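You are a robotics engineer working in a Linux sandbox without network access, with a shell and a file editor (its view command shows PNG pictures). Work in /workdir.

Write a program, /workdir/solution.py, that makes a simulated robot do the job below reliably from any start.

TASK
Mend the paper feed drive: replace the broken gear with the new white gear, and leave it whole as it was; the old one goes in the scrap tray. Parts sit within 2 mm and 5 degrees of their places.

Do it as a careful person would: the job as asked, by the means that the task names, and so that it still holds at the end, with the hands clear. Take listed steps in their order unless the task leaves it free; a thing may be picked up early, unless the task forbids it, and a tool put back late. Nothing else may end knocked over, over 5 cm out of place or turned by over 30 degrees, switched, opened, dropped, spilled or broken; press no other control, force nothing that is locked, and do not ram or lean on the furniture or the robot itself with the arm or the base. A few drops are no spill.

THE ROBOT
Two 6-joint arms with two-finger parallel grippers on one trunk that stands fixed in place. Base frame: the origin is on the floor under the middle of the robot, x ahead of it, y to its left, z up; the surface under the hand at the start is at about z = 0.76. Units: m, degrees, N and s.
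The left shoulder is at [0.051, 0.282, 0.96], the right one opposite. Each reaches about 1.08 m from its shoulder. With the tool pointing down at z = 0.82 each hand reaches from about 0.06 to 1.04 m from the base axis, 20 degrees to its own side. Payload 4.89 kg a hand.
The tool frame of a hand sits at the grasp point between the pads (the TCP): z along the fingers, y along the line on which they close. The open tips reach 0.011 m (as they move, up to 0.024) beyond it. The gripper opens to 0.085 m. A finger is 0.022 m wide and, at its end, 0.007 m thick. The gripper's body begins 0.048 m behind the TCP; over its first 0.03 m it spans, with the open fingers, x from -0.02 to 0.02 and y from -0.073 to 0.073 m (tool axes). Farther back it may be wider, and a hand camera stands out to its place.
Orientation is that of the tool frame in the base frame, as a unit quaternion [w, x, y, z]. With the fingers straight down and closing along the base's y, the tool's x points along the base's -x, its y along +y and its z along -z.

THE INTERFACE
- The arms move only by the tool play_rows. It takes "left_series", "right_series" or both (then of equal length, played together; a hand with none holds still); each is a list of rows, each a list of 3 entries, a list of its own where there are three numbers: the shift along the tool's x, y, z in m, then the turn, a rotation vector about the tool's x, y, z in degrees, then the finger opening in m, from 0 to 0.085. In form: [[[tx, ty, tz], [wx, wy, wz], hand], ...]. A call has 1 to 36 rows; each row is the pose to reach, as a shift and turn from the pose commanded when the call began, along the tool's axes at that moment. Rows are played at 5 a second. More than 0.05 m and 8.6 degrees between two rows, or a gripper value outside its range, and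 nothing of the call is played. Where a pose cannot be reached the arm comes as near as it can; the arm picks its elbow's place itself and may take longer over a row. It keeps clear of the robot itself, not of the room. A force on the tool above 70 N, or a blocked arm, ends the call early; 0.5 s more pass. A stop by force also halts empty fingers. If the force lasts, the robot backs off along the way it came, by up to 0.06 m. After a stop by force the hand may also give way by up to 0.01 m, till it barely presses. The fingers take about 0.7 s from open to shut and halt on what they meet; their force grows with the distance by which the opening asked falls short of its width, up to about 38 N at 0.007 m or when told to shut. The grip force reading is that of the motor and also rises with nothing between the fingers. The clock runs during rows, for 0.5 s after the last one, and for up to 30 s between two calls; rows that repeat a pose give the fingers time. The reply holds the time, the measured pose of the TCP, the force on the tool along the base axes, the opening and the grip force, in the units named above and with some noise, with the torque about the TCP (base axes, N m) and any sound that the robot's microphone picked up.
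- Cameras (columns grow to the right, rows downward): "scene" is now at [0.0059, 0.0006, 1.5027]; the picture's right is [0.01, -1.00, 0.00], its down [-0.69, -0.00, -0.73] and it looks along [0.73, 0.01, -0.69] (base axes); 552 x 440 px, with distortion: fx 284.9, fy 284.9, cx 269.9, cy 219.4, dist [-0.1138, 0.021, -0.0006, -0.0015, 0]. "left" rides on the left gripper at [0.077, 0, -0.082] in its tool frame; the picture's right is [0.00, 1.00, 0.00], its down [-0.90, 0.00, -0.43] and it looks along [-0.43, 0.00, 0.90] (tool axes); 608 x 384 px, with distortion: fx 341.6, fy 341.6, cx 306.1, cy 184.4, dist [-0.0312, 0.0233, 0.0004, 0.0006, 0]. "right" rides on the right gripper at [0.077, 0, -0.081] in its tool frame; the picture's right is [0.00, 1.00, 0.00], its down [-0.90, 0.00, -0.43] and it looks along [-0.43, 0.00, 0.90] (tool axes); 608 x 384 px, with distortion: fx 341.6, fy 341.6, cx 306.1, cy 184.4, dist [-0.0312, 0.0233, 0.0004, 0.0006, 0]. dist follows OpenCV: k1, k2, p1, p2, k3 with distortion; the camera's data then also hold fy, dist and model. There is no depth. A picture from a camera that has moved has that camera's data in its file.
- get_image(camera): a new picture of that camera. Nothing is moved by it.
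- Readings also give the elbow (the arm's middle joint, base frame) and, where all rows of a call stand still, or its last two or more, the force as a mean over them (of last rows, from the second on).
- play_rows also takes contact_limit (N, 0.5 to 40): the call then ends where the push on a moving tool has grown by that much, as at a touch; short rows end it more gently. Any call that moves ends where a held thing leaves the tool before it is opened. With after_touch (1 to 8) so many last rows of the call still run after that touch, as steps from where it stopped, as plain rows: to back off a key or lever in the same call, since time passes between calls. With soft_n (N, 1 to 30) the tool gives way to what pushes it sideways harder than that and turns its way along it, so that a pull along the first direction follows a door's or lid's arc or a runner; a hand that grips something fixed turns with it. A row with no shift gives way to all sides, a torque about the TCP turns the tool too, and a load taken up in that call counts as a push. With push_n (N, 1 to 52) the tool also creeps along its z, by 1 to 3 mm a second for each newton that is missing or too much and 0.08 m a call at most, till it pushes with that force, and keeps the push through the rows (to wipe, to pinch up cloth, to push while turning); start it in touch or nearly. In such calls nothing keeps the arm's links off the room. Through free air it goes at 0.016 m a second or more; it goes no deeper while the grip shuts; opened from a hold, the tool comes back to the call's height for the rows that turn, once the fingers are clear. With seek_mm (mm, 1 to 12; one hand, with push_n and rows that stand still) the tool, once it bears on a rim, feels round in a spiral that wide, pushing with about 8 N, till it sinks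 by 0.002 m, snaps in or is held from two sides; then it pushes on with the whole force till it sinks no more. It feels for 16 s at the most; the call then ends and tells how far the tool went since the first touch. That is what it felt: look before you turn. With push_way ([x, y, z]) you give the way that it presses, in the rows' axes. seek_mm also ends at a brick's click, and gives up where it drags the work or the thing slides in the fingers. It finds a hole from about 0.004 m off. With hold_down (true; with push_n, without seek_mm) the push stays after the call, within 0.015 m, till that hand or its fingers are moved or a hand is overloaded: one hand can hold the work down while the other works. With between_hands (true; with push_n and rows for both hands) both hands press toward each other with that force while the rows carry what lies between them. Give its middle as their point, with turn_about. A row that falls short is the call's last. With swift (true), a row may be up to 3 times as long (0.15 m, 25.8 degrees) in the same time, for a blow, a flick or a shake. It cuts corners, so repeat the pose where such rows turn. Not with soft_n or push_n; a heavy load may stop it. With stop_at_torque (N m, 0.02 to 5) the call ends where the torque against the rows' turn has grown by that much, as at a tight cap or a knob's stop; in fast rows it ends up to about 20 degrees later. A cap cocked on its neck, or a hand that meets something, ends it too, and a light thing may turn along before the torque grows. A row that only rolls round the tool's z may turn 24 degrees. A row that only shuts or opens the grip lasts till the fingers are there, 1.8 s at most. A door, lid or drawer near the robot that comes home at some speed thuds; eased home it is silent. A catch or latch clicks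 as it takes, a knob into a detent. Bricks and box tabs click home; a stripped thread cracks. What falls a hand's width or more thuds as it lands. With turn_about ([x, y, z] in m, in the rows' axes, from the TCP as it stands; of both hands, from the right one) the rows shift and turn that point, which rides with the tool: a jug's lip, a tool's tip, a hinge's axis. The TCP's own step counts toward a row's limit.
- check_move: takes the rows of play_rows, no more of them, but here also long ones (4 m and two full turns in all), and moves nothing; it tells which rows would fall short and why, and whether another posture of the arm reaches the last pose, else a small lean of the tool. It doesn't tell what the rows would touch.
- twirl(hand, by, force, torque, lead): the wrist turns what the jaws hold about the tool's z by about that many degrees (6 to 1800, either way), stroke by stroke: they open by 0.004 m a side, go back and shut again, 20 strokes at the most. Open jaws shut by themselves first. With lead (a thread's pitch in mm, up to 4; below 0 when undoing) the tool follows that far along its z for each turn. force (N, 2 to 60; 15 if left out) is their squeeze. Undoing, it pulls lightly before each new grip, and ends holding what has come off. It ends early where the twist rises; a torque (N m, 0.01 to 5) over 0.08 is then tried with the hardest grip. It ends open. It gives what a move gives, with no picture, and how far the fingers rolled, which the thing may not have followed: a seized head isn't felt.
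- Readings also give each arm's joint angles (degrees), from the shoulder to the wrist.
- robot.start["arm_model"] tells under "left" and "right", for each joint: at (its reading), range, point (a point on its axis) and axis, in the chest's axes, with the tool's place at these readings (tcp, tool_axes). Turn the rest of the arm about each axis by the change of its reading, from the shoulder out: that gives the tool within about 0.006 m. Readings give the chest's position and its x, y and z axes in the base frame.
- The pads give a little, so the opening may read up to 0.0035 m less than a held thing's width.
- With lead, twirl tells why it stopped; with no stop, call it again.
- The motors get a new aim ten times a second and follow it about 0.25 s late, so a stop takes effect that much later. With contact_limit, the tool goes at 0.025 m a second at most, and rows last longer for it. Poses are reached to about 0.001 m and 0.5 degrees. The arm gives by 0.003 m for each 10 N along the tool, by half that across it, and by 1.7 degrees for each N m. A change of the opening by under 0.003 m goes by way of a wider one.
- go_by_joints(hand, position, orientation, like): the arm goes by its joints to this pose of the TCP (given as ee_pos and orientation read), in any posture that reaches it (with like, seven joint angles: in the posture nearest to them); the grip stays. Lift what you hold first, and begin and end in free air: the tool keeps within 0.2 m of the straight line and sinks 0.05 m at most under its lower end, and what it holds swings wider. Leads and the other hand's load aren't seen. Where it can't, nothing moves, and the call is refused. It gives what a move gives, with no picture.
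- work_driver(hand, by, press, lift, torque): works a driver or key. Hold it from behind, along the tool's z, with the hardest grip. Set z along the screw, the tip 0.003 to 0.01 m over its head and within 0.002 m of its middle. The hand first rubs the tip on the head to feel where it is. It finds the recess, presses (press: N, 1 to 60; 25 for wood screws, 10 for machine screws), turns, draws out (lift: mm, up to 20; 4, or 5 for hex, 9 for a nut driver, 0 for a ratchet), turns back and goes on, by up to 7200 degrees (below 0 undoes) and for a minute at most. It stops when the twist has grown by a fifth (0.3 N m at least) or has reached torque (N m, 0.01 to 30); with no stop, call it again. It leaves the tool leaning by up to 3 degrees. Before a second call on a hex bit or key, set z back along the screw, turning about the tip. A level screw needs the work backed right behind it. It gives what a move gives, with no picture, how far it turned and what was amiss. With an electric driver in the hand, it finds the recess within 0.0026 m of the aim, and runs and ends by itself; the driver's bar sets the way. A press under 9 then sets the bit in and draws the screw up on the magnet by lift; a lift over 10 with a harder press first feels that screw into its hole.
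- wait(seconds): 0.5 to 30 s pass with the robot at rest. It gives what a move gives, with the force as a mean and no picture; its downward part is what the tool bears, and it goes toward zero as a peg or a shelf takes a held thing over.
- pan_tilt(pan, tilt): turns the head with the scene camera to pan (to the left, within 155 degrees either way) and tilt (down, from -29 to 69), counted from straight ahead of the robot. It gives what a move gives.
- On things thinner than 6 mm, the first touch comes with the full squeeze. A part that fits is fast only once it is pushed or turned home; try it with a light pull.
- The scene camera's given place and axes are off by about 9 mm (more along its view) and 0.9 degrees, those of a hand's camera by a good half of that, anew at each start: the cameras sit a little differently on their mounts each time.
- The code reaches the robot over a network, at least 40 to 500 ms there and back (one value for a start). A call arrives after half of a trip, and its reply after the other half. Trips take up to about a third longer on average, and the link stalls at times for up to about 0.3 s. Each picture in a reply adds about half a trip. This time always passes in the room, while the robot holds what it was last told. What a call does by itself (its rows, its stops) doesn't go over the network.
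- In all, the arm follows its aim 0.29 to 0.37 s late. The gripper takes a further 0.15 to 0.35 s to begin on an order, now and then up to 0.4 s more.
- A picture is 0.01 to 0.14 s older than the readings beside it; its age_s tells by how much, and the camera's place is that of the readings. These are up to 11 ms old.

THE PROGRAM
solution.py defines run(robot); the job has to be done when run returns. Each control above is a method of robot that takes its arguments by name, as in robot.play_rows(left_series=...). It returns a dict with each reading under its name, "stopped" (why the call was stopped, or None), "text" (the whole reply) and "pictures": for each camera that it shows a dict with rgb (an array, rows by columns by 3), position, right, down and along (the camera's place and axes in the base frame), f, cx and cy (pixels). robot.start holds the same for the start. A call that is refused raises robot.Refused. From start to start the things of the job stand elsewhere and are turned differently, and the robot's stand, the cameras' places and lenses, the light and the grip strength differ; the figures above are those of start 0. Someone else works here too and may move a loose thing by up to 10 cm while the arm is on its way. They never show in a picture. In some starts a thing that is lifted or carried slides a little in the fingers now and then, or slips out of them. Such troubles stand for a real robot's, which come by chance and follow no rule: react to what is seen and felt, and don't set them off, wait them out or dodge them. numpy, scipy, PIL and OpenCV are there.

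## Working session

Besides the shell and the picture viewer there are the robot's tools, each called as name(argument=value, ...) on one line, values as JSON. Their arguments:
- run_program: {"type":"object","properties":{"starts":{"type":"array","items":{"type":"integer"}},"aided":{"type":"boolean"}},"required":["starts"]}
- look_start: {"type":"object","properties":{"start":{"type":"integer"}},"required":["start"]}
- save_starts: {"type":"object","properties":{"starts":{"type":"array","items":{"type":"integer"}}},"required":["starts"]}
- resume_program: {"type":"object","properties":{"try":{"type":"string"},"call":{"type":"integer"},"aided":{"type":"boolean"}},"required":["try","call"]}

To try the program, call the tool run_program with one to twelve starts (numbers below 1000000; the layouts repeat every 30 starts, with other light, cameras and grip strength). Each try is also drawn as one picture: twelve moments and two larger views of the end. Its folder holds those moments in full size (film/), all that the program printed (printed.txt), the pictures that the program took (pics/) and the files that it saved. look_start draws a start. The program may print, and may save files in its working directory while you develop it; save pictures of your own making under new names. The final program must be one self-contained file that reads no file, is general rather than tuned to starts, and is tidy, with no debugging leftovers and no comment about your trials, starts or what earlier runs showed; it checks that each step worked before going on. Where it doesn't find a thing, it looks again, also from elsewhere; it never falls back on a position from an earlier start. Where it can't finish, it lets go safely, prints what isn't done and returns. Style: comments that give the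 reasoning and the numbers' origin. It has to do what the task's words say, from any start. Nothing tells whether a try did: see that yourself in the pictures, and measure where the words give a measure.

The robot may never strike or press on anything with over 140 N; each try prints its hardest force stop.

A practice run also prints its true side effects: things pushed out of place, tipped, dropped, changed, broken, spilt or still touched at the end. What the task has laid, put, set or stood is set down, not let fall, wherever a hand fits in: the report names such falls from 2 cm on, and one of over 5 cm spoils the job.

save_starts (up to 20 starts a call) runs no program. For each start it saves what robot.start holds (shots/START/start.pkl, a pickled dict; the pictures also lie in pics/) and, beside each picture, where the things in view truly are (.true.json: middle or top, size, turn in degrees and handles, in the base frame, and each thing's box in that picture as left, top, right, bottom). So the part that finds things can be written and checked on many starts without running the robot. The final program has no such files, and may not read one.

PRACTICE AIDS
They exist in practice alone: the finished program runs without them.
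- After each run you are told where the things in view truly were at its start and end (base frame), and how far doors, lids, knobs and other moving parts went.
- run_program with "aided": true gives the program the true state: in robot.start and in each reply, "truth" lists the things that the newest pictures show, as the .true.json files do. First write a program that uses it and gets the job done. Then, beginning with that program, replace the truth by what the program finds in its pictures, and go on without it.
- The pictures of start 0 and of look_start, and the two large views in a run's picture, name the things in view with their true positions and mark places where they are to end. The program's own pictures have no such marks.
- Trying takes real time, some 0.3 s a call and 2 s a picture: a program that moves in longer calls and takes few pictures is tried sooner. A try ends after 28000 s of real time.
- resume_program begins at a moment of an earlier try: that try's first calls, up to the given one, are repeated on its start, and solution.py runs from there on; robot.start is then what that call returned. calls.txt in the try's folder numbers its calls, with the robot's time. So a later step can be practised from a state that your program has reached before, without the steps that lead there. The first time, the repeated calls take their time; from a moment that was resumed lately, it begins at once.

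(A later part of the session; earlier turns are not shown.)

```bash
cd /workdir; cat s1_core.py
```

```text
"""Mend the paper feed drive.

As the leaflet shows: the cover comes off, then the blue gear, which overlaps the broken one; the
broken gear goes to the scrap tray, the white gear onto its shaft, and blue gear and cover go back.

Things are found by fitting small models to the hand cameras' pictures. Their sizes (in mm) and
colours are measured on the parts; places always come from this run's pictures. Every transfer is
one loop: see the part, plan a grip that clears its neighbours, take it, measure it in the fingers,
set it down by touch, and see that it is there. Whatever goes amiss leads back into that loop.
"""
from collections import namedtuple
from dataclasses import dataclass
from functools import partial
from itertools import product

import cv2
import numpy as np
from scipy.spatial.transform import Rotation

MM = 0.001
UP = np.array([0.0, 0.0, 1.0])
TABLE_Z, TABLE_RGB = 0.76, (42, 97, 110)
RANDOM = np.random.default_rng(0)


# ---------------------------------------------------------------- geometry

def turn(axis, degrees):
    return Rotation.from_rotvec(np.radians(degrees) * np.asarray(axis, float)).as_matrix()


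def unit(v):
    return v / np.maximum(np.linalg.norm(v, axis=-1, keepdims=True), 1e-12)


def wrap(angle, period=360.0):
    return (angle + period / 2) % period - period / 2


def angle_between(a, b):
    return np.degrees(np.arccos(np.clip(a @ b, -1, 1)))


class Pose:
    """A frame: a * b chains two frames, pose(points) maps points out of it."""

    def __init__(self, p=(0, 0, 0), R=np.eye(3)):
        self.p, self.R = np.array(p, float), np.array(R, float)

    def __mul__(self, other):
        return Pose(self(other.p), self.R @ other.R)

    def __call__(self, points):
        return np.asarray(points, float) @ self.R.T + self.p

    def inv(self):
        return Pose(-self.R.T @ self.p, self.R.T)

    def raised(self, millimetres):
        return Pose(self.p + UP * millimetres * MM, self.R)

    def at_height_of(self, other):
        return self.raised((other.p[2] - self.p[2]) / MM)

    def nudged(self, step):
        """Shifted by step[:3] (mm) and turned by step[3:] (degrees), along its own axes."""
        step = np.asarray(step, float)
        return self * Pose(step[:3] * MM, Rotation.from_rotvec(step[3:], degrees=True).as_matrix())

    def step_to(self, other):
        gap = self.inv() * other
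        return np.r_[gap.p / MM, Rotation.from_matrix(gap.R).as_rotvec(degrees=True)]

    def near(self, other, millimetres, degrees):
        step = self.step_to(other)
        return np.linalg.norm(step[:3]) < millimetres and np.linalg.norm(step[3:]) < degrees

    def scatter(self, steps, points):
        """The points as each of many nudged poses would map them: steps x points x 3."""
        spins = Rotation.from_rotvec(steps[:, 3:], degrees=True).as_matrix()
        return points @ (self.R @ spins).swapaxes(1, 2) + self(steps[:, None, :3] * MM)

    @property
    def yaw(self):
        return np.degrees(np.arctan2(self.R[1, 0], self.R[0, 0]))

    @property
    def tilt(self):
        return angle_between(self.R[:, 2], UP)


def flat(x, y, z, yaw=0.0):
    """An upright frame, given in mm and degrees."""
    return Pose(np.array([x, y, z]) * MM, turn(UP, yaw))


OVER = Pose(R=turn((1, 0, 0), 180))


def lattice(xs, ys, zs):
    return np.stack(np.meshgrid(xs, ys, zs, indexing="ij"), -1).reshape(-1, 3) * MM


def circle(radius, z, count=24):
    a = np.arange(count) * 2 * np.pi / count
    return np.column_stack([radius * np.cos(a), radius * np.sin(a), np.full(count, z)]) * MM


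# ---------------------------------------------------------------- the hand
# Fingers and body have their specified sizes; links, camera and wrist are measured, with a margin.

# The hand camera in the tool frame as specified (its axes: right, down, along).
CAMERA = Pose((0.077, 0, -0.082), turn((0, 1, 0), -25.5) @ turn(UP, 90))


@dataclass
class Grip:
    """The tool's pose in a part's frame, the width between the pads, and the opening that frees it (mm)."""
    pose: Pose
    width: float
    opening: float


def downward(heading, lean=0.0, roll=0.0):
    """Fingers down; the camera looks toward `heading`, and so do the fingers, by `lean`. `roll` tips the pads' line."""
    return Rotation.from_euler("ZXY", (heading, roll, 180 - lean), degrees=True).as_matrix()


def heading_of(tool):
    return np.degrees(np.arctan2(-tool.R[0, 1], tool.R[1, 1]))


def lean_of(tool):
    return np.degrees(np.arctan2(-tool.R[2, 0], -tool.R[2, 2]))


def roll_of(tool):
    return 90 - angle_between(tool.R[:, 1], UP)


def workable(lean):
    """Leaning forward brings the camera down to the table, leaning back the wrist; these are the limits."""
    return -72 < wrap(lean) < 47


def tip_reach(opening):
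    """How far (mm) the finger tips stand beyond the TCP: 11 open, 24 shut, on an arc."""
    return 24 - 13 * (max(opening - 10, 0) / 75) ** 2


def finger_hulls(opening):
    """Pad and linkage of each finger as convex hulls in the tool frame."""
    y, z = opening / 2, tip_reach(opening)
    tip = lattice((-11, 11), (y, y + 7), z)
    root = lattice((-11, 11), (y, y + 16), (z - 45, z - 22))
    knuckle = lattice((-20, 20), (y + 2, 73), (-70, z - 50))
    return [np.vstack(part) * (1, side, 1) for part in ((tip, root), (root, knuckle)) for side in (1, -1)]


def hand_points(width, opening):
    """Points on the fingers, all the way from `opening` to `width`, and on body, camera and wrist."""
    z = tip_reach(width)
    finger = [lattice(np.linspace(-11, 11, 5), np.linspace(width / 2, opening / 2 + thick, 4), z - back)
              for back, thick in ((0, 7), (12, 9.5), (24, 12), (37, 14), (46, 31))]
    body, camera = lattice((-20, 0, 20), (20, 45, 73), (-48, -78)), lattice((55, 80, 104), (7, 22), (-64, -88, -112))
    # The wrist's front comes lowest when the hand leans; there the points lie close enough to meet the tray's rim.
    front = lattice(-50, range(5, 46, 10), range(-80, -130, -8))
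    half = np.vstack([*finger, body, camera, front, lattice((-50, 50), (15, 45), range(-80, -301, -20))])
    return np.vstack([half, half * (1, -1, 1)])


# ---------------------------------------------------------------- pictures

def tint(rgb):
    """Log colour ratios and, weighted less, log brightness: light and cast only add to them."""
    r, g, b = np.moveaxis(np.log(np.asarray(rgb, np.float32) + 8), -1, 0)
    return np.stack([r - g, b - (r + g) / 2, 0.15 * (r + g + b)], -1)


def colour_cast(rgb):
    """A camera's cast: roughly from the table, a picture's bluest tenth; then from the grey floor, paper and metal."""
    pixels = np.asarray(rgb, np.float32).reshape(-1, 3)
    pixels = pixels[pixels.max(1) > 50]
    shades = pixels / pixels.mean(1, keepdims=True)
    table = shades[np.argsort(tint(pixels) @ (1, -1, 0))[:len(pixels) // 10]]
    cast = np.median(table, axis=0) / TABLE_RGB * np.mean(TABLE_RGB)
    for saturation in (0.22, 0.12):
        grey = shades[np.ptp(shades / cast, axis=1) < saturation]
        if len(grey) > 1000:
            cast = np.median(grey, axis=0)
    return cast.astype(np.float32)


class View:
    """One hand-camera picture. `mount` corrects the camera's stated place on the hand, `cast` its colours."""

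    def __init__(self, picture, opening, mount, cast):
        self.rgb = np.asarray(picture["rgb"], np.float32) / cast
        self.K = np.array([[picture["f"], 0, picture["cx"]],
                           [0, picture.get("fy", picture["f"]), picture["cy"]], [0, 0, 1]])
        self.dist = np.array(picture.get("dist", np.zeros(5)), float)
        axes = np.column_stack([picture["right"], picture["down"], picture["along"]])
        self.stated = Pose(picture["position"], Rotation.from_matrix(axes).as_matrix())
        self.remount(mount)
        self.smooth, soft = cv2.GaussianBlur(self.rgb, (0, 0), 0.6), cv2.GaussianBlur(self.rgb, (0, 0), 1.5)
        self.hsv = cv2.cvtColor(soft, cv2.COLOR_RGB2HSV)
        self.seen = np.ones(self.rgb.shape[:2], np.float32)
        self.tints = np.dstack([tint(soft), self.seen])
        for hull in finger_hulls(opening):
            self.hide((self.camera * CAMERA.inv())(hull))

    def remount(self, mount):
        self.camera = self.stated.nudged(mount)

    def hide(self, points):
        """Leave out the part of the picture that these points span, and 4 pixels round it."""
        hull = cv2.convexHull(np.round(self.project(points)).astype(np.int32))
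        cv2.fillConvexPoly(self.seen, hull, 0)
        cv2.polylines(self.seen, [hull], True, 0, 8)
        self.tints[..., 3], self.ridge_maps = self.seen, {}

    def project(self, points):
        q = (points - self.camera.p) @ self.camera.R
        depth = np.maximum(q[..., 2], 0.01)
        x, y = np.clip(q[..., 0] / depth, -2, 2), np.clip(q[..., 1] / depth, -2, 2)
        k1, k2, p1, p2, k3 = self.dist
        r = x * x + y * y
        gain = 1 + r * (k1 + r * (k2 + r * k3))
        u = x * gain + 2 * p1 * x * y + p2 * (r + 2 * x * x)
        v = y * gain + 2 * p2 * x * y + p1 * (r + 2 * y * y)
        return np.stack([self.K[0, 0] * u + self.K[0, 2], self.K[1, 1] * v + self.K[1, 2]], -1)

    def on_level(self, pixels, z):
        """Where the rays through these pixels meet the height z (one for all, or one each)."""
        xy = cv2.undistortPoints(np.asarray(pixels, float).reshape(-1, 1, 2), self.K, self.dist)
        rays = np.column_stack([xy.reshape(-1, 2), np.ones(len(xy))]) @ self.camera.R.T
        return self.camera.p + rays * ((z - self.camera.p[2]) / np.minimum(rays[:, 2], -0.05))[:, None]

    def sample(self, pixels, image):
        count = pixels.size // 2
        grid = np.resize(pixels.astype(np.float32), (count // 1024 + 1, 1024, 2))
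        values = cv2.remap(image, grid, None, cv2.INTER_LINEAR, borderMode=cv2.BORDER_CONSTANT)
        return values.reshape(-1, *image.shape[2:])[:count].reshape(pixels.shape[:-1] + image.shape[2:])

    def shows(self, pixels):
        return self.sample(pixels, self.seen) > 0.99

    def coloured(self, colour):
        """1 where the picture has this colour: ranges of hue (degrees) and saturation, least value."""
        (first, last), (palest, fullest), darkest = colour
        hue, saturation, value = np.moveaxis(self.hsv, -1, 0)
        return self.seen * (((hue - first) % 360 <= last - first) & (saturation >= palest)
                            & (saturation <= fullest) & (value >= darkest))

    def outlines(self, colour):
        """The outline of each patch of a colour, as pixels."""
        mask = self.coloured(colour).astype(np.uint8)
        return [each[:, 0] for each in cv2.findContours(mask, cv2.RETR_EXTERNAL, cv2.CHAIN_APPROX_SIMPLE)[0]]

    def patches(self, colour, z, areas):
        """The middles of the patches of a colour whose area (mm2), at the height z, is in range."""
        middles = []
        for outline in self.outlines(colour):
            moments = cv2.moments((self.on_level(cv2.convexHull(outline), z)[:, :2] / MM).astype(np.float32))
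            if areas[0] < moments["m00"] < areas[1]:
                middles.append(np.r_[np.array([moments["m10"], moments["m01"]]) / moments["m00"] * MM, z])
        return middles

    def ridges(self, width):
        """Edge map, smeared over `width` pixels, as (cos, sin) of twice the edge's normal.

        Faint and bold edges count nearly alike, so the clear cover shows; the broad slopes of
        the table's sheen drop out in the difference of two blurs."""
        if width not in self.ridge_maps:
            image, seen = cv2.GaussianBlur(self.rgb, (0, 0), 1.0), self.seen[..., None]
            gx, gy = cv2.Sobel(image, -1, 1, 0) / 8, cv2.Sobel(image, -1, 0, 1) / 8
            xx, xy, yy = (gx * gx).sum(2), (gx * gy).sum(2), (gy * gy).sum(2)
            edge = seen * np.dstack([xx - yy, 2 * xy]) / (xx + yy + 6)[..., None]
            self.ridge_maps[width] = seen * (cv2.GaussianBlur(edge, (0, 0), width)
                                             - cv2.GaussianBlur(edge, (0, 0), 3 * width + 2))
        return self.ridge_maps[width]

    def roughness(self):
        """Near 1 where edges run every way within a few pixels, as on a row of teeth; 0 on plain edges."""
        gx, gy = cv2.Sobel(self.smooth, -1, 1, 0) / 8, cv2.Sobel(self.smooth, -1, 0, 1) / 8
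        xx, xy, yy = (cv2.GaussianBlur(product.sum(2), (0, 0), 1.8) for product in (gx * gx, gx * gy, gy * gy))
        least = (xx + yy) / 2 - np.hypot((xx - yy) / 2, xy)
        return self.seen * least / (least + 12 + 0.05 * (xx + yy))


# ---------------------------------------------------------------- searching and fitting
# A span or slack gives, for each of a pose's six steps, how far it may be off.
# An edge model gives, for a camera at `eye` (in the thing's own frame), rows of six numbers:
# a point on an edge and the edge's direction. A colour model's rows are a point and its tint.

def line(a, b, step=2.0):
    a, b = np.array(a, float), np.array(b, float)
    count = max(1, round(np.linalg.norm(b - a) / step))
    points = a + (b - a) * ((np.arange(count) + 0.5) / count)[:, None]
    return np.hstack([points * MM, np.tile(unit(b - a), (count, 1))])


def ring(radius, z, count):
    points = circle(radius, z, count)
    return np.hstack([points, unit(np.cross(UP, points))])


def rectangle(half_x, half_y, z, trim, step=2.0):
    """The four straight sides of a rectangle, `trim` short of its corners."""
    return np.vstack([line((s * half_x, trim - half_y, z), (s * half_x, half_y - trim, z), step) for s in (1, -1)]
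                     + [line((trim - half_x, s * half_y, z), (half_x - trim, s * half_y, z), step) for s in (1, -1)])


def paint(rgb, *points):
    points = np.vstack([some[:, :3] for some in points])
    return np.hstack([points, np.tile(tint(rgb), (len(points), 1))])


def best(finds):
    """Of (pose, score, ...) tuples, the one with the highest score."""
    return max(finds, key=lambda find: find[1])


def in_batches(score, steps):
    return np.concatenate([score(some) for some in np.array_split(steps, len(steps) // 1500 + 1)])


def search(score, pose, span, cell):
    """The best pose within the span: sample each cell a few times, then close in on the best.

    score(steps, stage) rates the nudged poses, more strictly from stage to stage.
    Returns the pose and its score."""
    span = np.array(span, float)
    count = int(np.clip(3 * np.prod(np.maximum(1, span / cell)), 600, 60000))
    steps, spread = RANDOM.uniform(-1, 1, (count, 6)) * span, np.minimum(span, cell)
    for stage in range(5):
        scores = in_batches(lambda some: score(some, stage), steps)
        kept = steps[np.argsort(-scores)[:24 >> stage]]
        steps = np.vstack([kept, np.repeat(kept, 480 // len(kept), axis=0)])
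        steps[len(kept):] += RANDOM.normal(0, 0.6, steps[len(kept):].shape) * spread
        spread = spread * 0.6
    return pose.nudged(kept[0]), scores.max()


def colour_score(view, pose, steps, colours):
    """Correlation of the model's tints with the picture's, for each nudged pose."""
    wanted = colours[:, 3:] - colours[:, 3:].mean(0)
    found, seen = np.split(view.sample(view.project(pose.scatter(steps, colours[:, :3])), view.tints), [3], axis=2)
    found = seen * (found - (seen * found).sum(1, keepdims=True) / (seen.sum(1, keepdims=True) + 1e-6))
    # The floor under the picture's variance keeps plain patches from scoring by their grain.
    variance = (found ** 2).sum((1, 2)) + 0.1 * (wanted ** 2).sum()
    return (found * wanted).sum((1, 2)) / np.sqrt(variance * (wanted ** 2).sum())


def search_colours(view, pose, colours, span):
    return search(lambda steps, _: colour_score(view, pose, steps, colours), pose, span, (2, 2, 2, 4, 4, 3))


def edge_score(view, pose, steps, edges, width):
    """How well the edges lie on edges in the picture, for each nudged pose."""
    ends = np.vstack([edges[:, :3], edges[:, :3] + 0.5 * MM * edges[:, 3:]])
    start, end = np.split(view.project(pose.scatter(steps, ends)), 2, axis=1)
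    u, v = np.moveaxis(unit(end - start), -1, 0)
    found = view.sample(start, view.ridges(width))
    return np.mean(found[..., 0] * (v * v - u * u) - found[..., 1] * 2 * u * v, axis=1)


def search_edges(views, pose, model, span, width=4):
    def score(steps, stage):
        eyes = [pose.nudged(steps[0] * (stage > 0)).inv()(view.camera.p) for view in views]
        return np.mean([edge_score(view, pose, steps, model(eye)[::1 if stage else 3], max(1, width >> stage))
                        for view, eye in zip(views, eyes)], axis=0)

    return search(score, pose, span, np.array((0.4, 0.4, 0.6, 0.6, 0.6, 0.4)) * width)


def find_edges(view, pose, model, reach, run):
    """For each model point, the colour step across its edge that is nearest and clearest.

    It looks `reach` pixels to either side and averages over `run` pixels along the edge. Returns
    the model points in view, their edge normals, the pixels found and a weight that grows from
    0 to 1 as the step rises out of the picture's grain."""
    edges = model(pose.inv()(view.camera.p))
    edges = edges[view.shows(view.project(pose(edges[:, :3])))]
    pixels = view.project(pose(edges[:, :3]))
    along = unit(view.project(pose(edges[:, :3] + 0.2 * MM * edges[:, 3:])) - pixels)
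    normal = along[:, ::-1] * (1, -1)
    offsets = np.arange(-reach - 1, reach + 1.01, 0.5)
    grid = (pixels[:, None, None] + offsets[:, None, None] * normal[:, None, None]
            + np.linspace(-run, run, 2 * int(np.ceil(run)) + 1)[:, None] * along[:, None, None])
    profile = view.sample(grid, view.smooth).mean(2)
    slope = np.linalg.norm(profile[:, 2:] - profile[:, :-2], axis=-1)
    left, mid, right, offsets = slope[:, :-2], slope[:, 1:-1], slope[:, 2:], offsets[2:-2]
    clear = mid / (mid + 6.0) * ((mid >= left) & (mid > right))
    pick = np.arange(len(clear)), np.argmax(clear * np.exp(-0.5 * (offsets / (0.7 * reach)) ** 2), axis=1)
    bend = np.minimum(left[pick] - 2 * mid[pick] + right[pick], -1e-6)
    offset = offsets[pick[1]] + np.clip(0.25 * (left[pick] - right[pick]) / bend, -0.25, 0.25)
    return edges[:, :3], normal, pixels + offset[:, None] * normal, clear[pick]


def misfit(views, pose, matches):
    return np.concatenate([np.sum((view.project(pose(points)) - found) * normal, axis=1)
                           for view, (points, normal, found, _) in zip(views, matches)])


def solve(residuals, matches, step, slack, scale):
    """Robust Gauss-Newton steps. Returns the step and the share of edges then met to 0.7 px."""
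    free, weight = np.flatnonzero(slack), np.concatenate([match[3] for match in matches])
    prior, step = 1 / np.array(slack, float)[free] ** 2, step.copy()
    for _ in range(3):
        error = residuals(step)
        slope = np.column_stack([residuals(step + 0.01 * np.eye(len(step))[i]) - error for i in free]) / 0.01
        # Neighbouring edge points share their errors, so each counts as if it were 1.5 px off.
        weighted = slope.T * (weight ** 2 / (1 + (error / scale) ** 2) / 1.5 ** 2)
        step[free] -= np.linalg.solve(weighted @ slope + np.diag(prior), weighted @ error + prior * step[free])
    return step, np.sum((np.abs(residuals(step)) < 0.7) & (weight > 0.3)) / max(len(weight), 40)


def fit(views, pose, model, slack, reaches=(3, 2, 1.5, 1.5), run=2.0):
    """Pull the model onto the pictures' edges. Returns the pose and the share of edges met."""
    step = np.zeros(6)
    for reach in reaches:
        matches = [find_edges(view, pose.nudged(step), model, reach, run) for view in views]
        step, share = solve(lambda step: misfit(views, pose.nudged(step), matches), matches, step, slack, reach / 4)
    return pose.nudged(step), share
```

```bash
cd /workdir; cat s2_things.py
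```

```text
# ---------------------------------------------------------------- the things on the bench
# Each thing has a pose and tells its solid columns, so that the hand can keep clear of it.

SURE = 0.5  # share of its edges that a part must show; wrong fits stay below that
# Hue, saturation and least value, wide enough for the cameras' casts and the table's sheen.
TEAL, BROWN, RED = ((165, 204), (0.12, 1), 30), ((14, 36), (0.28, 1), 40), ((-15, 12), (0.3, 1), 40)
BLUE, BEIGE, WHITE = ((206, 245), (0.18, 1), 30), ((31, 60), (0.18, 0.55), 60), ((0, 360), (0, 0.17), 80)


def column(pose, half_x, half_y, radius, top, slope=0):
    """A column whose plan is a rectangle grown by `radius`; `top` is above the pose (mm) and may slope along x."""
    return np.r_[pose.p[:2], np.radians(pose.yaw), half_x * MM, half_y * MM, radius * MM, slope, pose.p[2] + top * MM]


def bareness(views, patches):
    """For each patch of points on the table, the share of them that some view shows bare."""
    return np.max([view.sample(view.project(patches), view.coloured(TEAL)) for view in views], axis=0).mean(-1)


class Support:
    """A thing that parts are taken from and put on. It stands level, its frame `level` mm over the table.

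    What lies within `extent` (mm) of that frame is on it; it looks the same turned by `symmetry` degrees.
    It is sought within `leeway` (mm) of patches of its `colour` that have its `areas` (mm2), and counts as
    found where its `colours` correlate with the picture by `sure`, which other things do not reach."""
    anchor = np.zeros(3)  # the middle of its patch of colour
    pose = None

    def bears(self, part):
        return bool(np.all(np.abs(self.pose.inv()(part.pose.p)) < np.array(self.extent) * MM))

    def is_at(self, pose):
        """Does the pose differ from the known one by no more than pictures from afar and from close by do?"""
        return pose is not None and pose.near(self.pose, 10, 5)

    def spot(self, view):
        """Try the colour model on every patch of its colour, turned every way. Returns pose and score."""
        found = [(None, 0.0)]
        for middle in view.patches(self.colour, TABLE_Z + self.level * MM + self.anchor[2], self.areas):
            if 0.3 < middle[0] < 1.1 and abs(middle[1]) < 0.7:
                shifted = self.colours - np.r_[self.anchor, 0, 0, 0]
                pose, score = search_colours(view, Pose(middle), shifted, (self.leeway, self.leeway, 0, 0, 0, 180))
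                found.append((pose * Pose(-self.anchor), score * self.is_real(view, pose * Pose(-self.anchor))))
        return best(found)

    def is_real(self, view, pose):
        return True

    def refine(self, view):
        """Its pose as seen from close by, or None if it is not there. What is fixed stays as it is."""
        return self.pose


class Drive(Support):
    """Its frame is the middle of the plate's top; y runs from the blue gear to the motor's pinion."""
    name, level, extent, symmetry = "drive", 42, (35, 77, 10), 360
    colour, areas, leeway, sure = BLUE, (200, 4000), 12, 0.62
    LAST, MIDDLE, FIRST, MOTOR = (flat(0, y, 1) for y in (-32.5, -3.7, 22.8, 48.4))
    anchor = LAST((0, 0, 0.018))
    # How far the bare table reaches behind it, strip by strip along y; the leaflet needs 60 to stay clear of it.
    STRIPS = np.arange(-720, 721, 60)
    room = np.full(len(STRIPS), 60)
    colours = np.vstack([
        paint((80, 84, 88), FIRST(circle(17, 5, 20)[:11]), FIRST(circle(4, 12, 6))),  # black gear
        paint((170, 155, 90), MOTOR(circle(3.8, 4, 8))),  # brass pinion
        paint((180, 155, 60), line((-31.8, 40, 0), (-31.8, 68, 0), 3)),  # yellow label
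        paint((55, 57, 60), lattice((-6.5, 6.5), (-85, -73, 73, 85), (2.7, 2.7))),  # clamps
        paint((130, 138, 140), rectangle(26, 67, 0, 0, 10)),  # plate
        paint((100, 125, 175), LAST(circle(19, 18, 20)), LAST(circle(13, 18, 10))),  # blue gear
        paint((170, 160, 125), MIDDLE(circle(16.5, 11.7, 20)[:11]), MIDDLE(circle(4, 22, 6)))])  # broken gear

    def is_real(self, view, pose):
        """The leaflet has a drawing of it, but that has paper all round, not table or tray."""
        pixels = view.project(pose(rectangle(60, 112, -42, 0, 10)[:, :3]))
        return view.sample(pixels, view.coloured(TEAL) + view.coloured(RED)).sum() > 0.5 * view.shows(pixels).sum()

    @staticmethod
    def edges(eye):
        """Label, plate and clamps: they show with the cover on or off."""
        x, y = eye[:2] / MM
        edges = [line((-29.9, 40, 0), (-29.9, 67, 0))] + [line((-33.2, y, 0), (-30.4, y, 0), 1) for y in (38.5, 69)]
        for s in (1, -1):
            edges += [line((34.2 * s, -69, z), (34.2 * s, 69, z), 3) for z in ((0, -1.9) if s * x > 36 else (0,))]
            z = 2.7 if s * y > 70 else 0
            edges.append(line((-8, 71.1 * s, z), (8, 71.1 * s, z), 1.5))
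            for t in (1, -1):
                if s * y < 77:
                    edges.append(line((12 * t, 76 * s, 0), (28 * t, 76 * s, 0)))
                z = 2.7 if t * x < 9 else 0
                edges.append(line((9 * t, 72 * s, z), (9 * t, (85 if z else 75) * s, z)))
        return np.vstack(edges)

    def calibrate(self, views):
        """From views of several sides: the camera's true place on the hand, the drive's pose, the share met.

        An error of the mount turns with the hand while the drive stays, so the two come apart."""
        matches = []
        for view in views:
            pose, _ = search_colours(view, self.pose, self.colours, (28, 28, 28, 0, 0, 8))
            pose, _ = search_edges([view], pose, self.edges, (4, 4, 8, 0, 0, 2), 2)
            pose, _ = fit([view], pose, self.edges, (5, 5, 5, 1, 1, 1))
            matches.append(find_edges(view, pose, self.edges, 1.5, 2))

        def residuals(step):
            for view in views:
                view.remount(step[:6])
            return misfit(views, self.pose.nudged(step[6:]), matches)

        step = np.zeros(12)
        for scale in (20, 5, 1, 0.4, 0.4):
            step, share = solve(residuals, matches, step, (5, 5, 9, 0.6, 0.6, 0.6, 20, 20, 0.3, 0.05, 0.05, 5), scale)
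            if scale <= 1:
                matches = [find_edges(view, self.pose.nudged(step[6:]), self.edges, 1.5, 2) for view in views]
        return step[:6], self.pose.nudged(step[6:]), share

    def measure_room(self, views, tray):
        """The strips are sampled 15 mm wider on each side and count 10 mm short, so no corner is missed.

        What the tray hides, up to 20 mm round it, is table too."""
        cells = self.pose([[lattice(x, y + np.arange(-45, 46, 10), -self.level) for x in range(70, 301, 10)]
                           for y in self.STRIPS])
        hidden = np.all(np.abs(tray.pose.inv()(cells)) < np.array((70, 85, 10)) * MM, axis=-1)
        bare = np.maximum(bareness(views, cells[..., None, :]), hidden).mean(-1) > 0.75
        self.room = np.maximum(60, 50 + 10 * np.cumprod(bare, axis=1).sum(1))

    def way_out(self, part):
        """The shift that draws a gear out from under the plate's edge, should it have rolled there."""
        x, y, z = self.pose.inv()(part.pose.p) / MM
        return self.pose.R[:, 0] * np.sign(x) * max(0, 62 - abs(x)) * MM * (z < -10 and abs(y) < 100)

    def columns(self):
        parts = [(Pose(), 45, 96, 0, -36), (Pose(), 35, 77, 0, 0), (Pose(), 20, 90, 0, -2),  # base, plate, stands
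                 (self.LAST, 0, 0, 2, 30), (self.MIDDLE, 0, 0, 2, 24.5),  # shafts
                 (self.FIRST, 0, 0, 20.5, 6), (self.FIRST, 0, 0, 7.5, 17), (self.MOTOR, 0, 0, 7, 9)]
        parts += [(flat(x, y, 0), 2, 2, 0, 7) for x in (23, -23) for y in (57, -57)]  # the cover's posts
        parts += [(flat(0, y, 0), 9, 8, 0, 8) for y in (79, -79)]  # clamps and their bolts
        # Where the bare table ends, the leaflet may stand: it leans back by 26 degrees and is 270 high.
        parts += [(flat(x + 70, y, -self.level), 70, 30, 0, 155, 2) for x, y in zip(self.room, self.STRIPS)]
        return [column(self.pose * where, *size) for where, *size in parts]


class Board(Support):
    """The peg board, 137 square. Its frame is the middle of its top."""
    name, level, extent, symmetry = "peg board", 6, (68, 68, 10), 90
    colour, areas, leeway, sure = BROWN, (6000, 26000), 20, 0.72
    PEGS = [flat(x, y, 0) for x in (38.1, -38.1) for y in (38.1, -38.1)]
    colours = np.vstack([paint((140, 98, 65), rectangle(62, 62, 0, 0, 10), rectangle(18, 18, 0, 0, 12)),
                         paint(TABLE_RGB, rectangle(77, 77, -6, 0, 10))])

    @staticmethod
    def edges(eye):
        """The outline of its top, the lower edge of each side that faces the camera, and the pegs' sides."""
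        top = rectangle(68.7, 68.7, 0, 6)
        outward = np.where(np.abs(top[:, :3]) > 67 * MM, np.sign(top[:, :3]), 0)
        lower = top[outward @ eye > 68 * MM] - np.r_[6 * MM * UP, 0, 0, 0]
        feet = [peg.p / MM + side * unit(np.cross(UP, eye - peg.p)) for peg in Board.PEGS for side in (2, -2)]
        return np.vstack([top, lower] + [line(foot, foot + 8 * UP, 1) for foot in feet])

    def refine(self, view):
        """The hand hides much of it, so a fit may settle a peg's width off; several starts compete."""
        rough, _ = search_edges([view], self.pose, self.edges, (14, 14, 0, 0, 0, 6))
        starts = [self.pose] + [rough * flat(x, y, 0) for x in (-3, 0, 3) for y in (-3, 0, 3)]
        pose, share = best(fit([view], start, self.edges, (4, 4, 1, 0, 0, 2), (5, 3, 2, 1.5)) for start in starts)
        return pose.at_height_of(self.pose) if share > 0.55 else None

    def columns(self):
        return [column(self.pose, 68, 68, 0, 0)] + [column(self.pose * peg, 0, 0, 2, 10) for peg in self.PEGS]


class Tray(Support):
    """The scrap tray, 100 x 130 with sloping walls. Its frame is the middle of its floor."""
    name, level, extent, symmetry = "scrap tray", 4, (45, 60, 25), 180
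    colour, areas, leeway, sure = RED, (4000, 20000), 20, 0.68
    anchor = UP * 0.015
    colours = np.vstack([paint((190, 75, 75), rectangle(46, 61, 20, 0, 10), rectangle(15, 30, 0, 0, 15)),
                         paint(TABLE_RGB, rectangle(55, 70, 20, 0, 10))])

    def refine(self, view):
        """From close by its ends may be hidden, so the old pose stays unless a new one is clearly better."""
        pose, score = search_colours(view, self.pose, self.colours, (20, 20, 0, 0, 0, 6))
        if score < colour_score(view, self.pose, np.zeros((1, 6)), self.colours)[0] + 0.05:
            pose = self.pose
        return pose if score > 0.45 else None

    def columns(self):
        walls = [(flat(45 * s, 0, 0), 5, 65) for s in (1, -1)] + [(flat(0, 60 * s, 0), 50, 5) for s in (1, -1)]
        return [column(self.pose, 50, 65, 0, 0)] + [column(self.pose * where, *half, 0, 20) for where, *half in walls]


class Part:
    """A loose part. `pose` is where it was last seen; `lost` says that it is not there any more.

    The pads may take it from its `spins` (degrees), `shifts` beside its middle and `depths` past its
    `waist` (mm); `rests` are the tilts at which it can be left standing."""
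    pose, lost = None, False

    def grips(self):
        """Each way to hold it as it lies, as (cost, grip).

        The pads stay parallel to its axis; deep, straight and central grips hold best."""
        for spin, lean in product(self.spins, range(-180, 180, 5)):
            R = downward(spin, lean)
            hand = self.pose * Pose(R=R)
            if not workable(lean_of(hand)) or abs(roll_of(hand)) > 35:
                continue
            slant = max(abs(lean_of(hand)), abs(roll_of(hand)))
            for (cost, width, height, past), shift, spare in product(self.bites(lean), self.shifts, (13, 7)):
                middle = turn(UP, spin) @ (shift, 0, height)
                pose = Pose((middle - R[:, 2] * (tip_reach(width) - past)) * MM, R)
                x, _, z = pose.inv()(self.outline).T / MM
                if np.all(z > np.where(np.abs(x) < 22, -24, -42)):  # clear of the fingers' links and the body
                    yield cost + slant / 5 + abs(shift) / 5 + (13 - spare) / 3, Grip(pose, width, width + spare)

    def bites(self, lean):
        """Where the pads may bite: cost, its width there, the height, and how far the tips go past that."""
        return [((self.depths[0] - past) / 4, self.width, self.waist, past) for past in self.depths]

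    def rest(self, grip):
        """The least of the tilts at which it can be left on the table in this grip, or None."""
        return min((tilt for tilt in self.rests if workable(lean_of(grip.pose) + tilt)), key=abs, default=None)


class Gear(Part):
    """A gear of module 0.8, in mm from the middle of its foot: a boss, the wheel, a hub or pinion on top."""
    spins, shifts = range(-180, 180, 15), (0,)
    rests = *range(-70, 71, 5), 180  # up to 70 degrees it tips onto its boss; beyond, it may stay on its rim
    distance = 0.16  # from which single teeth show well

    def __init__(self, name, colour, teeth, under, face, height):
        self.name, self.colour, self.teeth, self.height = name, colour, teeth, height
        self.under, self.face = under, face
        self.radius, self.width, self.waist = 0.4 * teeth + 0.12, 0.8 * teeth - 1, (under + face) / 2
        # How far the tips pass the wheel's middle; the deepest ends 1.8 mm above the foot.
        self.depths = [self.waist - 1.8] + [past for past in (10, 7, 5, 3.5) if past < self.waist - 3]
        self.outline = np.vstack([circle(self.radius + 1, under, 16), circle(self.radius + 1, face, 16),
                                  circle(4.3, 0, 6), circle(7.5, height, 6)])

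    def bites(self, lean):
        """Where there is no room round the wheel, hub or boss will do; they are 12 and 9 thick."""
        ends = {0: [(12, 12, self.face + 2, 0)], -180: [(12, 9, self.under - 2, 0)]}
        return super().bites(lean) + ends.get(lean, [])

    def columns(self):
        tops = self.pose(self.outline)[:, 2] / MM
        wheel, hub = self.pose((0, 0, self.waist * MM)), self.pose((0, 0, self.height * MM))
        return [column(Pose((*wheel[:2], 0)), 0, 0, self.radius + 1, tops[:32].max()),
                column(Pose((*hub[:2], 0)), 0, 0, 7.5, tops.max())]

    def side(self, eye):
        """The heights of the wheel's face and of the bore's end on the side that is turned to the eye."""
        return (self.face, self.height) if eye[2] > self.waist * MM else (self.under, 0)

    def edges(self, eye):
        """Tip, flank, root and flank of each tooth, with a tooth on the x axis; the bore, weighted thrice."""
        out, (face, end) = circle(1, 0, 4 * self.teeth) / MM, self.side(eye)
        radius = self.radius + np.resize([1.0, 0, -0.6, 0], (len(out), 1))
        way = np.cross(UP, out) + np.resize([0, -2.5, 0, 2.5], (len(out), 1)) * out
        teeth = np.hstack([(out * radius + UP * face) * MM, unit(way)])
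        return np.vstack([teeth] + [ring(2, end, 16)] * 3)

    def tooth_waves(self, view, pose, steps):
        """The beat of tooth and gap, as a complex number for each nudged pose and each tooth.

        Its angle tells where in its pitch the tooth stands; if all agree, the sum's size nears 1."""
        face, _ = self.side(pose.inv()(view.camera.p))
        rim, inside = circle(self.radius + 0.1, face, 4 * self.teeth), circle(self.radius - 2.5, face, self.teeth)
        pixels = view.project(pose.scatter(steps, np.vstack([rim, inside])))
        rim, inside = np.split(view.sample(pixels, view.smooth), [4 * self.teeth], axis=1)
        unlike = np.linalg.norm(rim.reshape(len(steps), -1, 4, 3) - inside[:, :, None], axis=-1)
        wave, seen = -unlike @ np.array([1, 1j, -1, -1j]), view.shows(pixels[:, :4 * self.teeth:4])
        return seen * wave / (np.abs(wave) + 6) / np.maximum(seen.sum(1, keepdims=True), 0.7 * self.teeth)

    def measure(self, view, guess, span):
        """The pose near the guess, and how sure that is: the share of edges met, if beat and colour agree."""
        def beat(steps, stage):
            # At first only neighbouring teeth need be in step; in the end, all of them.
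            sectors = np.linspace(0, self.teeth, max(1, 8 >> stage), endpoint=False).astype(int)
            return np.abs(np.add.reduceat(self.tooth_waves(view, guess, steps), sectors, axis=1)).sum(1)

        def attempt():
            pose, strength = search(beat, guess, span, (0.6, 0.6, 1.2, 3, 3, 1))
            phase = np.angle(self.tooth_waves(view, pose, np.zeros((1, 6))).sum(), deg=True) / self.teeth
            slack = np.minimum(span, (3, 3, 3, 6, 6, 0)) + (0, 0, 0, 0, 0, 1)
            pose, share = fit([view], pose * flat(0, 0, 0, phase), self.edges, slack, (2, 1.5, 1.5, 1), 0.5)
            colour = view.sample(view.project(pose(circle(15, self.waist))), view.coloured(self.colour)).mean()
            # A gear is round: its turn is kept as it was guessed.
            return pose * flat(0, 0, 0, (pose.inv() * guess).yaw), share * (strength > 0.35 and colour > 0.3)

        # The beat has side peaks half a pitch off, so several searches compete.
        return best(attempt() for _ in range(3))

    def standing(self, view):
        if abs(unit(self.pose.inv()(view.camera.p))[2]) < 0.6:
            return self.pose, 1  # so nearly edge on, the teeth hide each other
        if self.pose.tilt > 0.1:
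            return self.measure(view, self.pose, (5, 5, 4, 4, 4, 0))
        pose, share = self.measure(view, self.pose, (8, 8, 1.5, 0, 0, 0))
        return pose.at_height_of(self.pose), share

    def placed(self, view):
        return self.measure(view, self.pose, (5, 5, 5, 3, 3, 0))

    def held(self, view):
        """The pads centre it and square it; it can slide between them, and swing about their line."""
        across = self.pose.R.T @ view.camera.R[:, 0]
        spin = flat(0, 0, 0, np.degrees(np.arctan2(-across[0], across[1])))
        pose, share = self.measure(view, self.pose * spin, (8, 1.2, 14, 2, 14, 0))
        return pose * spin.inv(), share

    def glimpses(self, view):
        """Where it may lie, the likeliest first: round patches of its colour and size, and its last place."""
        grid = lattice(np.arange(-300, 301, 4), np.arange(-300, 301, 4), 0) + view.on_level(view.K[:2, 2], 0.795)
        probes = np.vstack([circle(10, 0, 6), circle(15, 0, 10), circle(30, 0, 16)])
        found = view.sample(view.project(grid[:, None] + probes), view.coloured(self.colour))
        away = np.hypot(*(grid - self.pose.p)[:, :2].T)
        scores = np.maximum(found[:, :16].mean(1) - found[:, 16:].mean(1) - away / 0.5, 0.5 * (away < 3 * MM))
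        guesses = []
        while scores.max() > 0.3 and len(guesses) < 3:
            guesses.append(Pose(grid[scores.argmax()]))
            scores[np.linalg.norm(grid - guesses[-1].p, axis=1) < 30 * MM] = 0
        return guesses

    def identify(self, views, guess):
        """Its pose however it lies, given a point near its wheel: first the rough ring, then the single teeth.

        The wheel looks alike from both sides; the height of the bore's end tells which one is up.
        Each view has a vote on that, and so has the bore as all views show it together."""
        rings = np.vstack([circle(self.radius - 0.3, 0, 24), circle(self.radius - 6, 0, 12)])
        maps = [np.dstack([view.roughness(), view.coloured(self.colour)]) for view in views]
        blurred = [[cv2.GaussianBlur(each, (0, 0), width) for each in maps] for width in (3, 2, 1, 1, 1)]

        def ring_score(steps, stage):
            found = sum(view.sample(view.project(guess.scatter(steps, rings)), each)
                        for view, each in zip(views, blurred[stage]))
            return found[:, :24, 0].mean(1) + 0.5 * (found[:, 24:, 1] - found[:, 24:, 0]).mean(1)

        face, _ = search(ring_score, guess, (35, 35, 32, 60, 60, 0), (3, 3, 5, 12, 12, 1))
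        view = min(views, key=lambda view: angle_between(unit(view.camera.p - face.p), face.R[:, 2]))
        ways = []
        for side, height, end in 2 * ((Pose(), self.face, self.height), (OVER, self.under, 0)):
            pose, share = self.measure(view, face * side * flat(0, 0, -height), (2.5, 2.5, 4, 9, 9, 0))
            _, bore = fit(views, pose, lambda eye: ring(2, end, 24), (1, 1, 0.5, 0, 0, 0), (2, 1.5, 1), 0.5)
            votes = sum(self.measure(each, pose, (2, 2, 3, 4, 4, 0))[1] for each in views)
            ways.append(((pose, share), bore + votes, pose * flat(0, 0, height) * side))
            face = best(ways)[2]
        return best(ways)[0] if best(ways)[0][1] > SURE else self.silhouette(views, guess)

    def silhouette(self, views, guess):
        """Where no teeth show, as when it stands on its rim: the pose that spans its patch of colour in each view.

        Patch and model are compared by how far they reach in 16 directions. It takes three views to be sure."""
        ways, reaches = circle(1 / MM, 0, 16)[:, :2].T, []
        for view in views:
            outlines = [outline for outline in view.outlines(self.colour) if len(outline) > 20] or [np.zeros((1, 2))]
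            nearest = min(outlines, key=lambda outline: np.linalg.norm(outline.mean(0) - view.project(guess.p)))
            reaches.append((nearest @ ways).max(0))

        def agreement(steps, stage):
            points = guess.scatter(steps, self.outline - UP * self.waist * MM)
            errors = np.array([(view.project(points) @ ways).max(1) - reach for view, reach in zip(views, reaches)])
            return (1 / (1 + (errors / max(2, 12 >> stage)) ** 2)).mean(2).sum(0) / max(len(views), 3)

        wheel, score = search(agreement, guess, (35, 35, 32, 130, 130, 0), (4, 4, 6, 18, 18, 1))
        return wheel * flat(0, 0, -self.waist), score


class Cover(Part):
    """The clear cover, 54 x 120 x 36, in mm from the middle of its rim."""
    name, width, waist, distance = "cover", 54, 22, 0.2
    spins, shifts, depths = (90, -90), (0, 15, -15, 45, -45), (16, 10, 4, -4)
    rests = 0, 90, -90, 180  # on its rim, on end or on its roof
    outline = lattice((-27, 0, 27), np.linspace(-60, 60, 9), (0, 36))

    def columns(self):
        points = self.pose(self.outline).astype(np.float32) / MM
        middle, (width, length), yaw = cv2.minAreaRect(points[:, :2].copy())
        return [column(flat(*middle, 0, yaw), width / 2, length / 2, 0, points[:, 2].max())]

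    @staticmethod
    def edges(eye):
        """Its outline and, seen through it, its walls' inner edges, where pictures show these rounded edges."""
        x, y = eye[:2] / MM
        edges = [rectangle(25.4, 58.8, 34.2, 4, 4)]
        for s in (1, -1):
            if s * x > 27:
                edges.append(line((26.9 * s, -58, 1.4), (26.9 * s, 58, 1.4)))
            else:
                edges += [line((26.8 * s, -57, 37.4), (26.8 * s, 57, 37.4)),
                          line((25.2 * s, -56, 1.4), (25.2 * s, 56, 1.4), 4)]
            if s * y > 60:
                edges.append(line((-25, 61 * s, 1.4), (25, 61 * s, 1.4), 1))
            else:
                edges += [line((-24, 59.3 * s, 37.4), (24, 59.3 * s, 37.4), 1),
                          line((-23, 58.4 * s, 1.4), (23, 58.4 * s, 1.4), 4)]
            edges += [line((25.7 * s, 61 * t, 2), (25.7 * s, 61 * t, 33))
                      for t in (1, -1) if (s * x > 27) != (t * y > 60)]
        # From its open side it looks much the same.
        edges = np.vstack(edges)
        return edges if eye[2] > 18 * MM else edges * (1, 1, -1, 1, 1, -1) + (0, 0, 36 * MM, 0, 0, 0)

    def measure(self, view, guess, span):
        """Inner and outer edges are easily mixed up, so several starts compete."""
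        starts = [guess] + [search_edges([view], guess, self.edges, span, width)[0] for width in (3, 6)]
        return best(fit([view], pose, self.edges, np.minimum(span, 3)) for pose in starts)

    def standing(self, view):
        return self.measure(view, self.pose, (8, 8, 0, 0, 0, 5) if self.pose.tilt < 1 else (4, 4, 4, 4, 4, 4))

    def placed(self, view):
        return self.measure(view, self.pose, (3, 3, 5, 2, 2, 2))

    def held(self, view):
        return self.measure(view, self.pose, (0.8, 8, 14, 8, 0.8, 0.8))

    def glimpses(self, view):
        """The best match on the table within 12 cm, and its last place."""
        last = flat(*self.pose((0, 0, 18 * MM))[:2] / MM, TABLE_Z / MM, self.pose.yaw)
        return [search_edges([view], last, self.edges, (120, 120, 0, 0, 0, 25))[0], last]

    def identify(self, views, guess):
        """It stands level on the table, lies askew on top of something, or has hardly moved."""
        ways = (guess, (30, 30, 0, 0, 0, 20)), (guess.raised(35), (35, 25, 25, 20, 40, 20)), (self.pose, (9,) * 6)
        finds = []
        for (start, span), width in product(ways, (4, 8)):
            rough, _ = search_edges(views, start, self.edges, span, width)
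            finds.append(search_edges(views, rough, self.edges, np.minimum(span, 9)))
        pose, score = best(finds)
        return pose, 3 * score  # a true match scores a fifth or more, clutter an eighth
```

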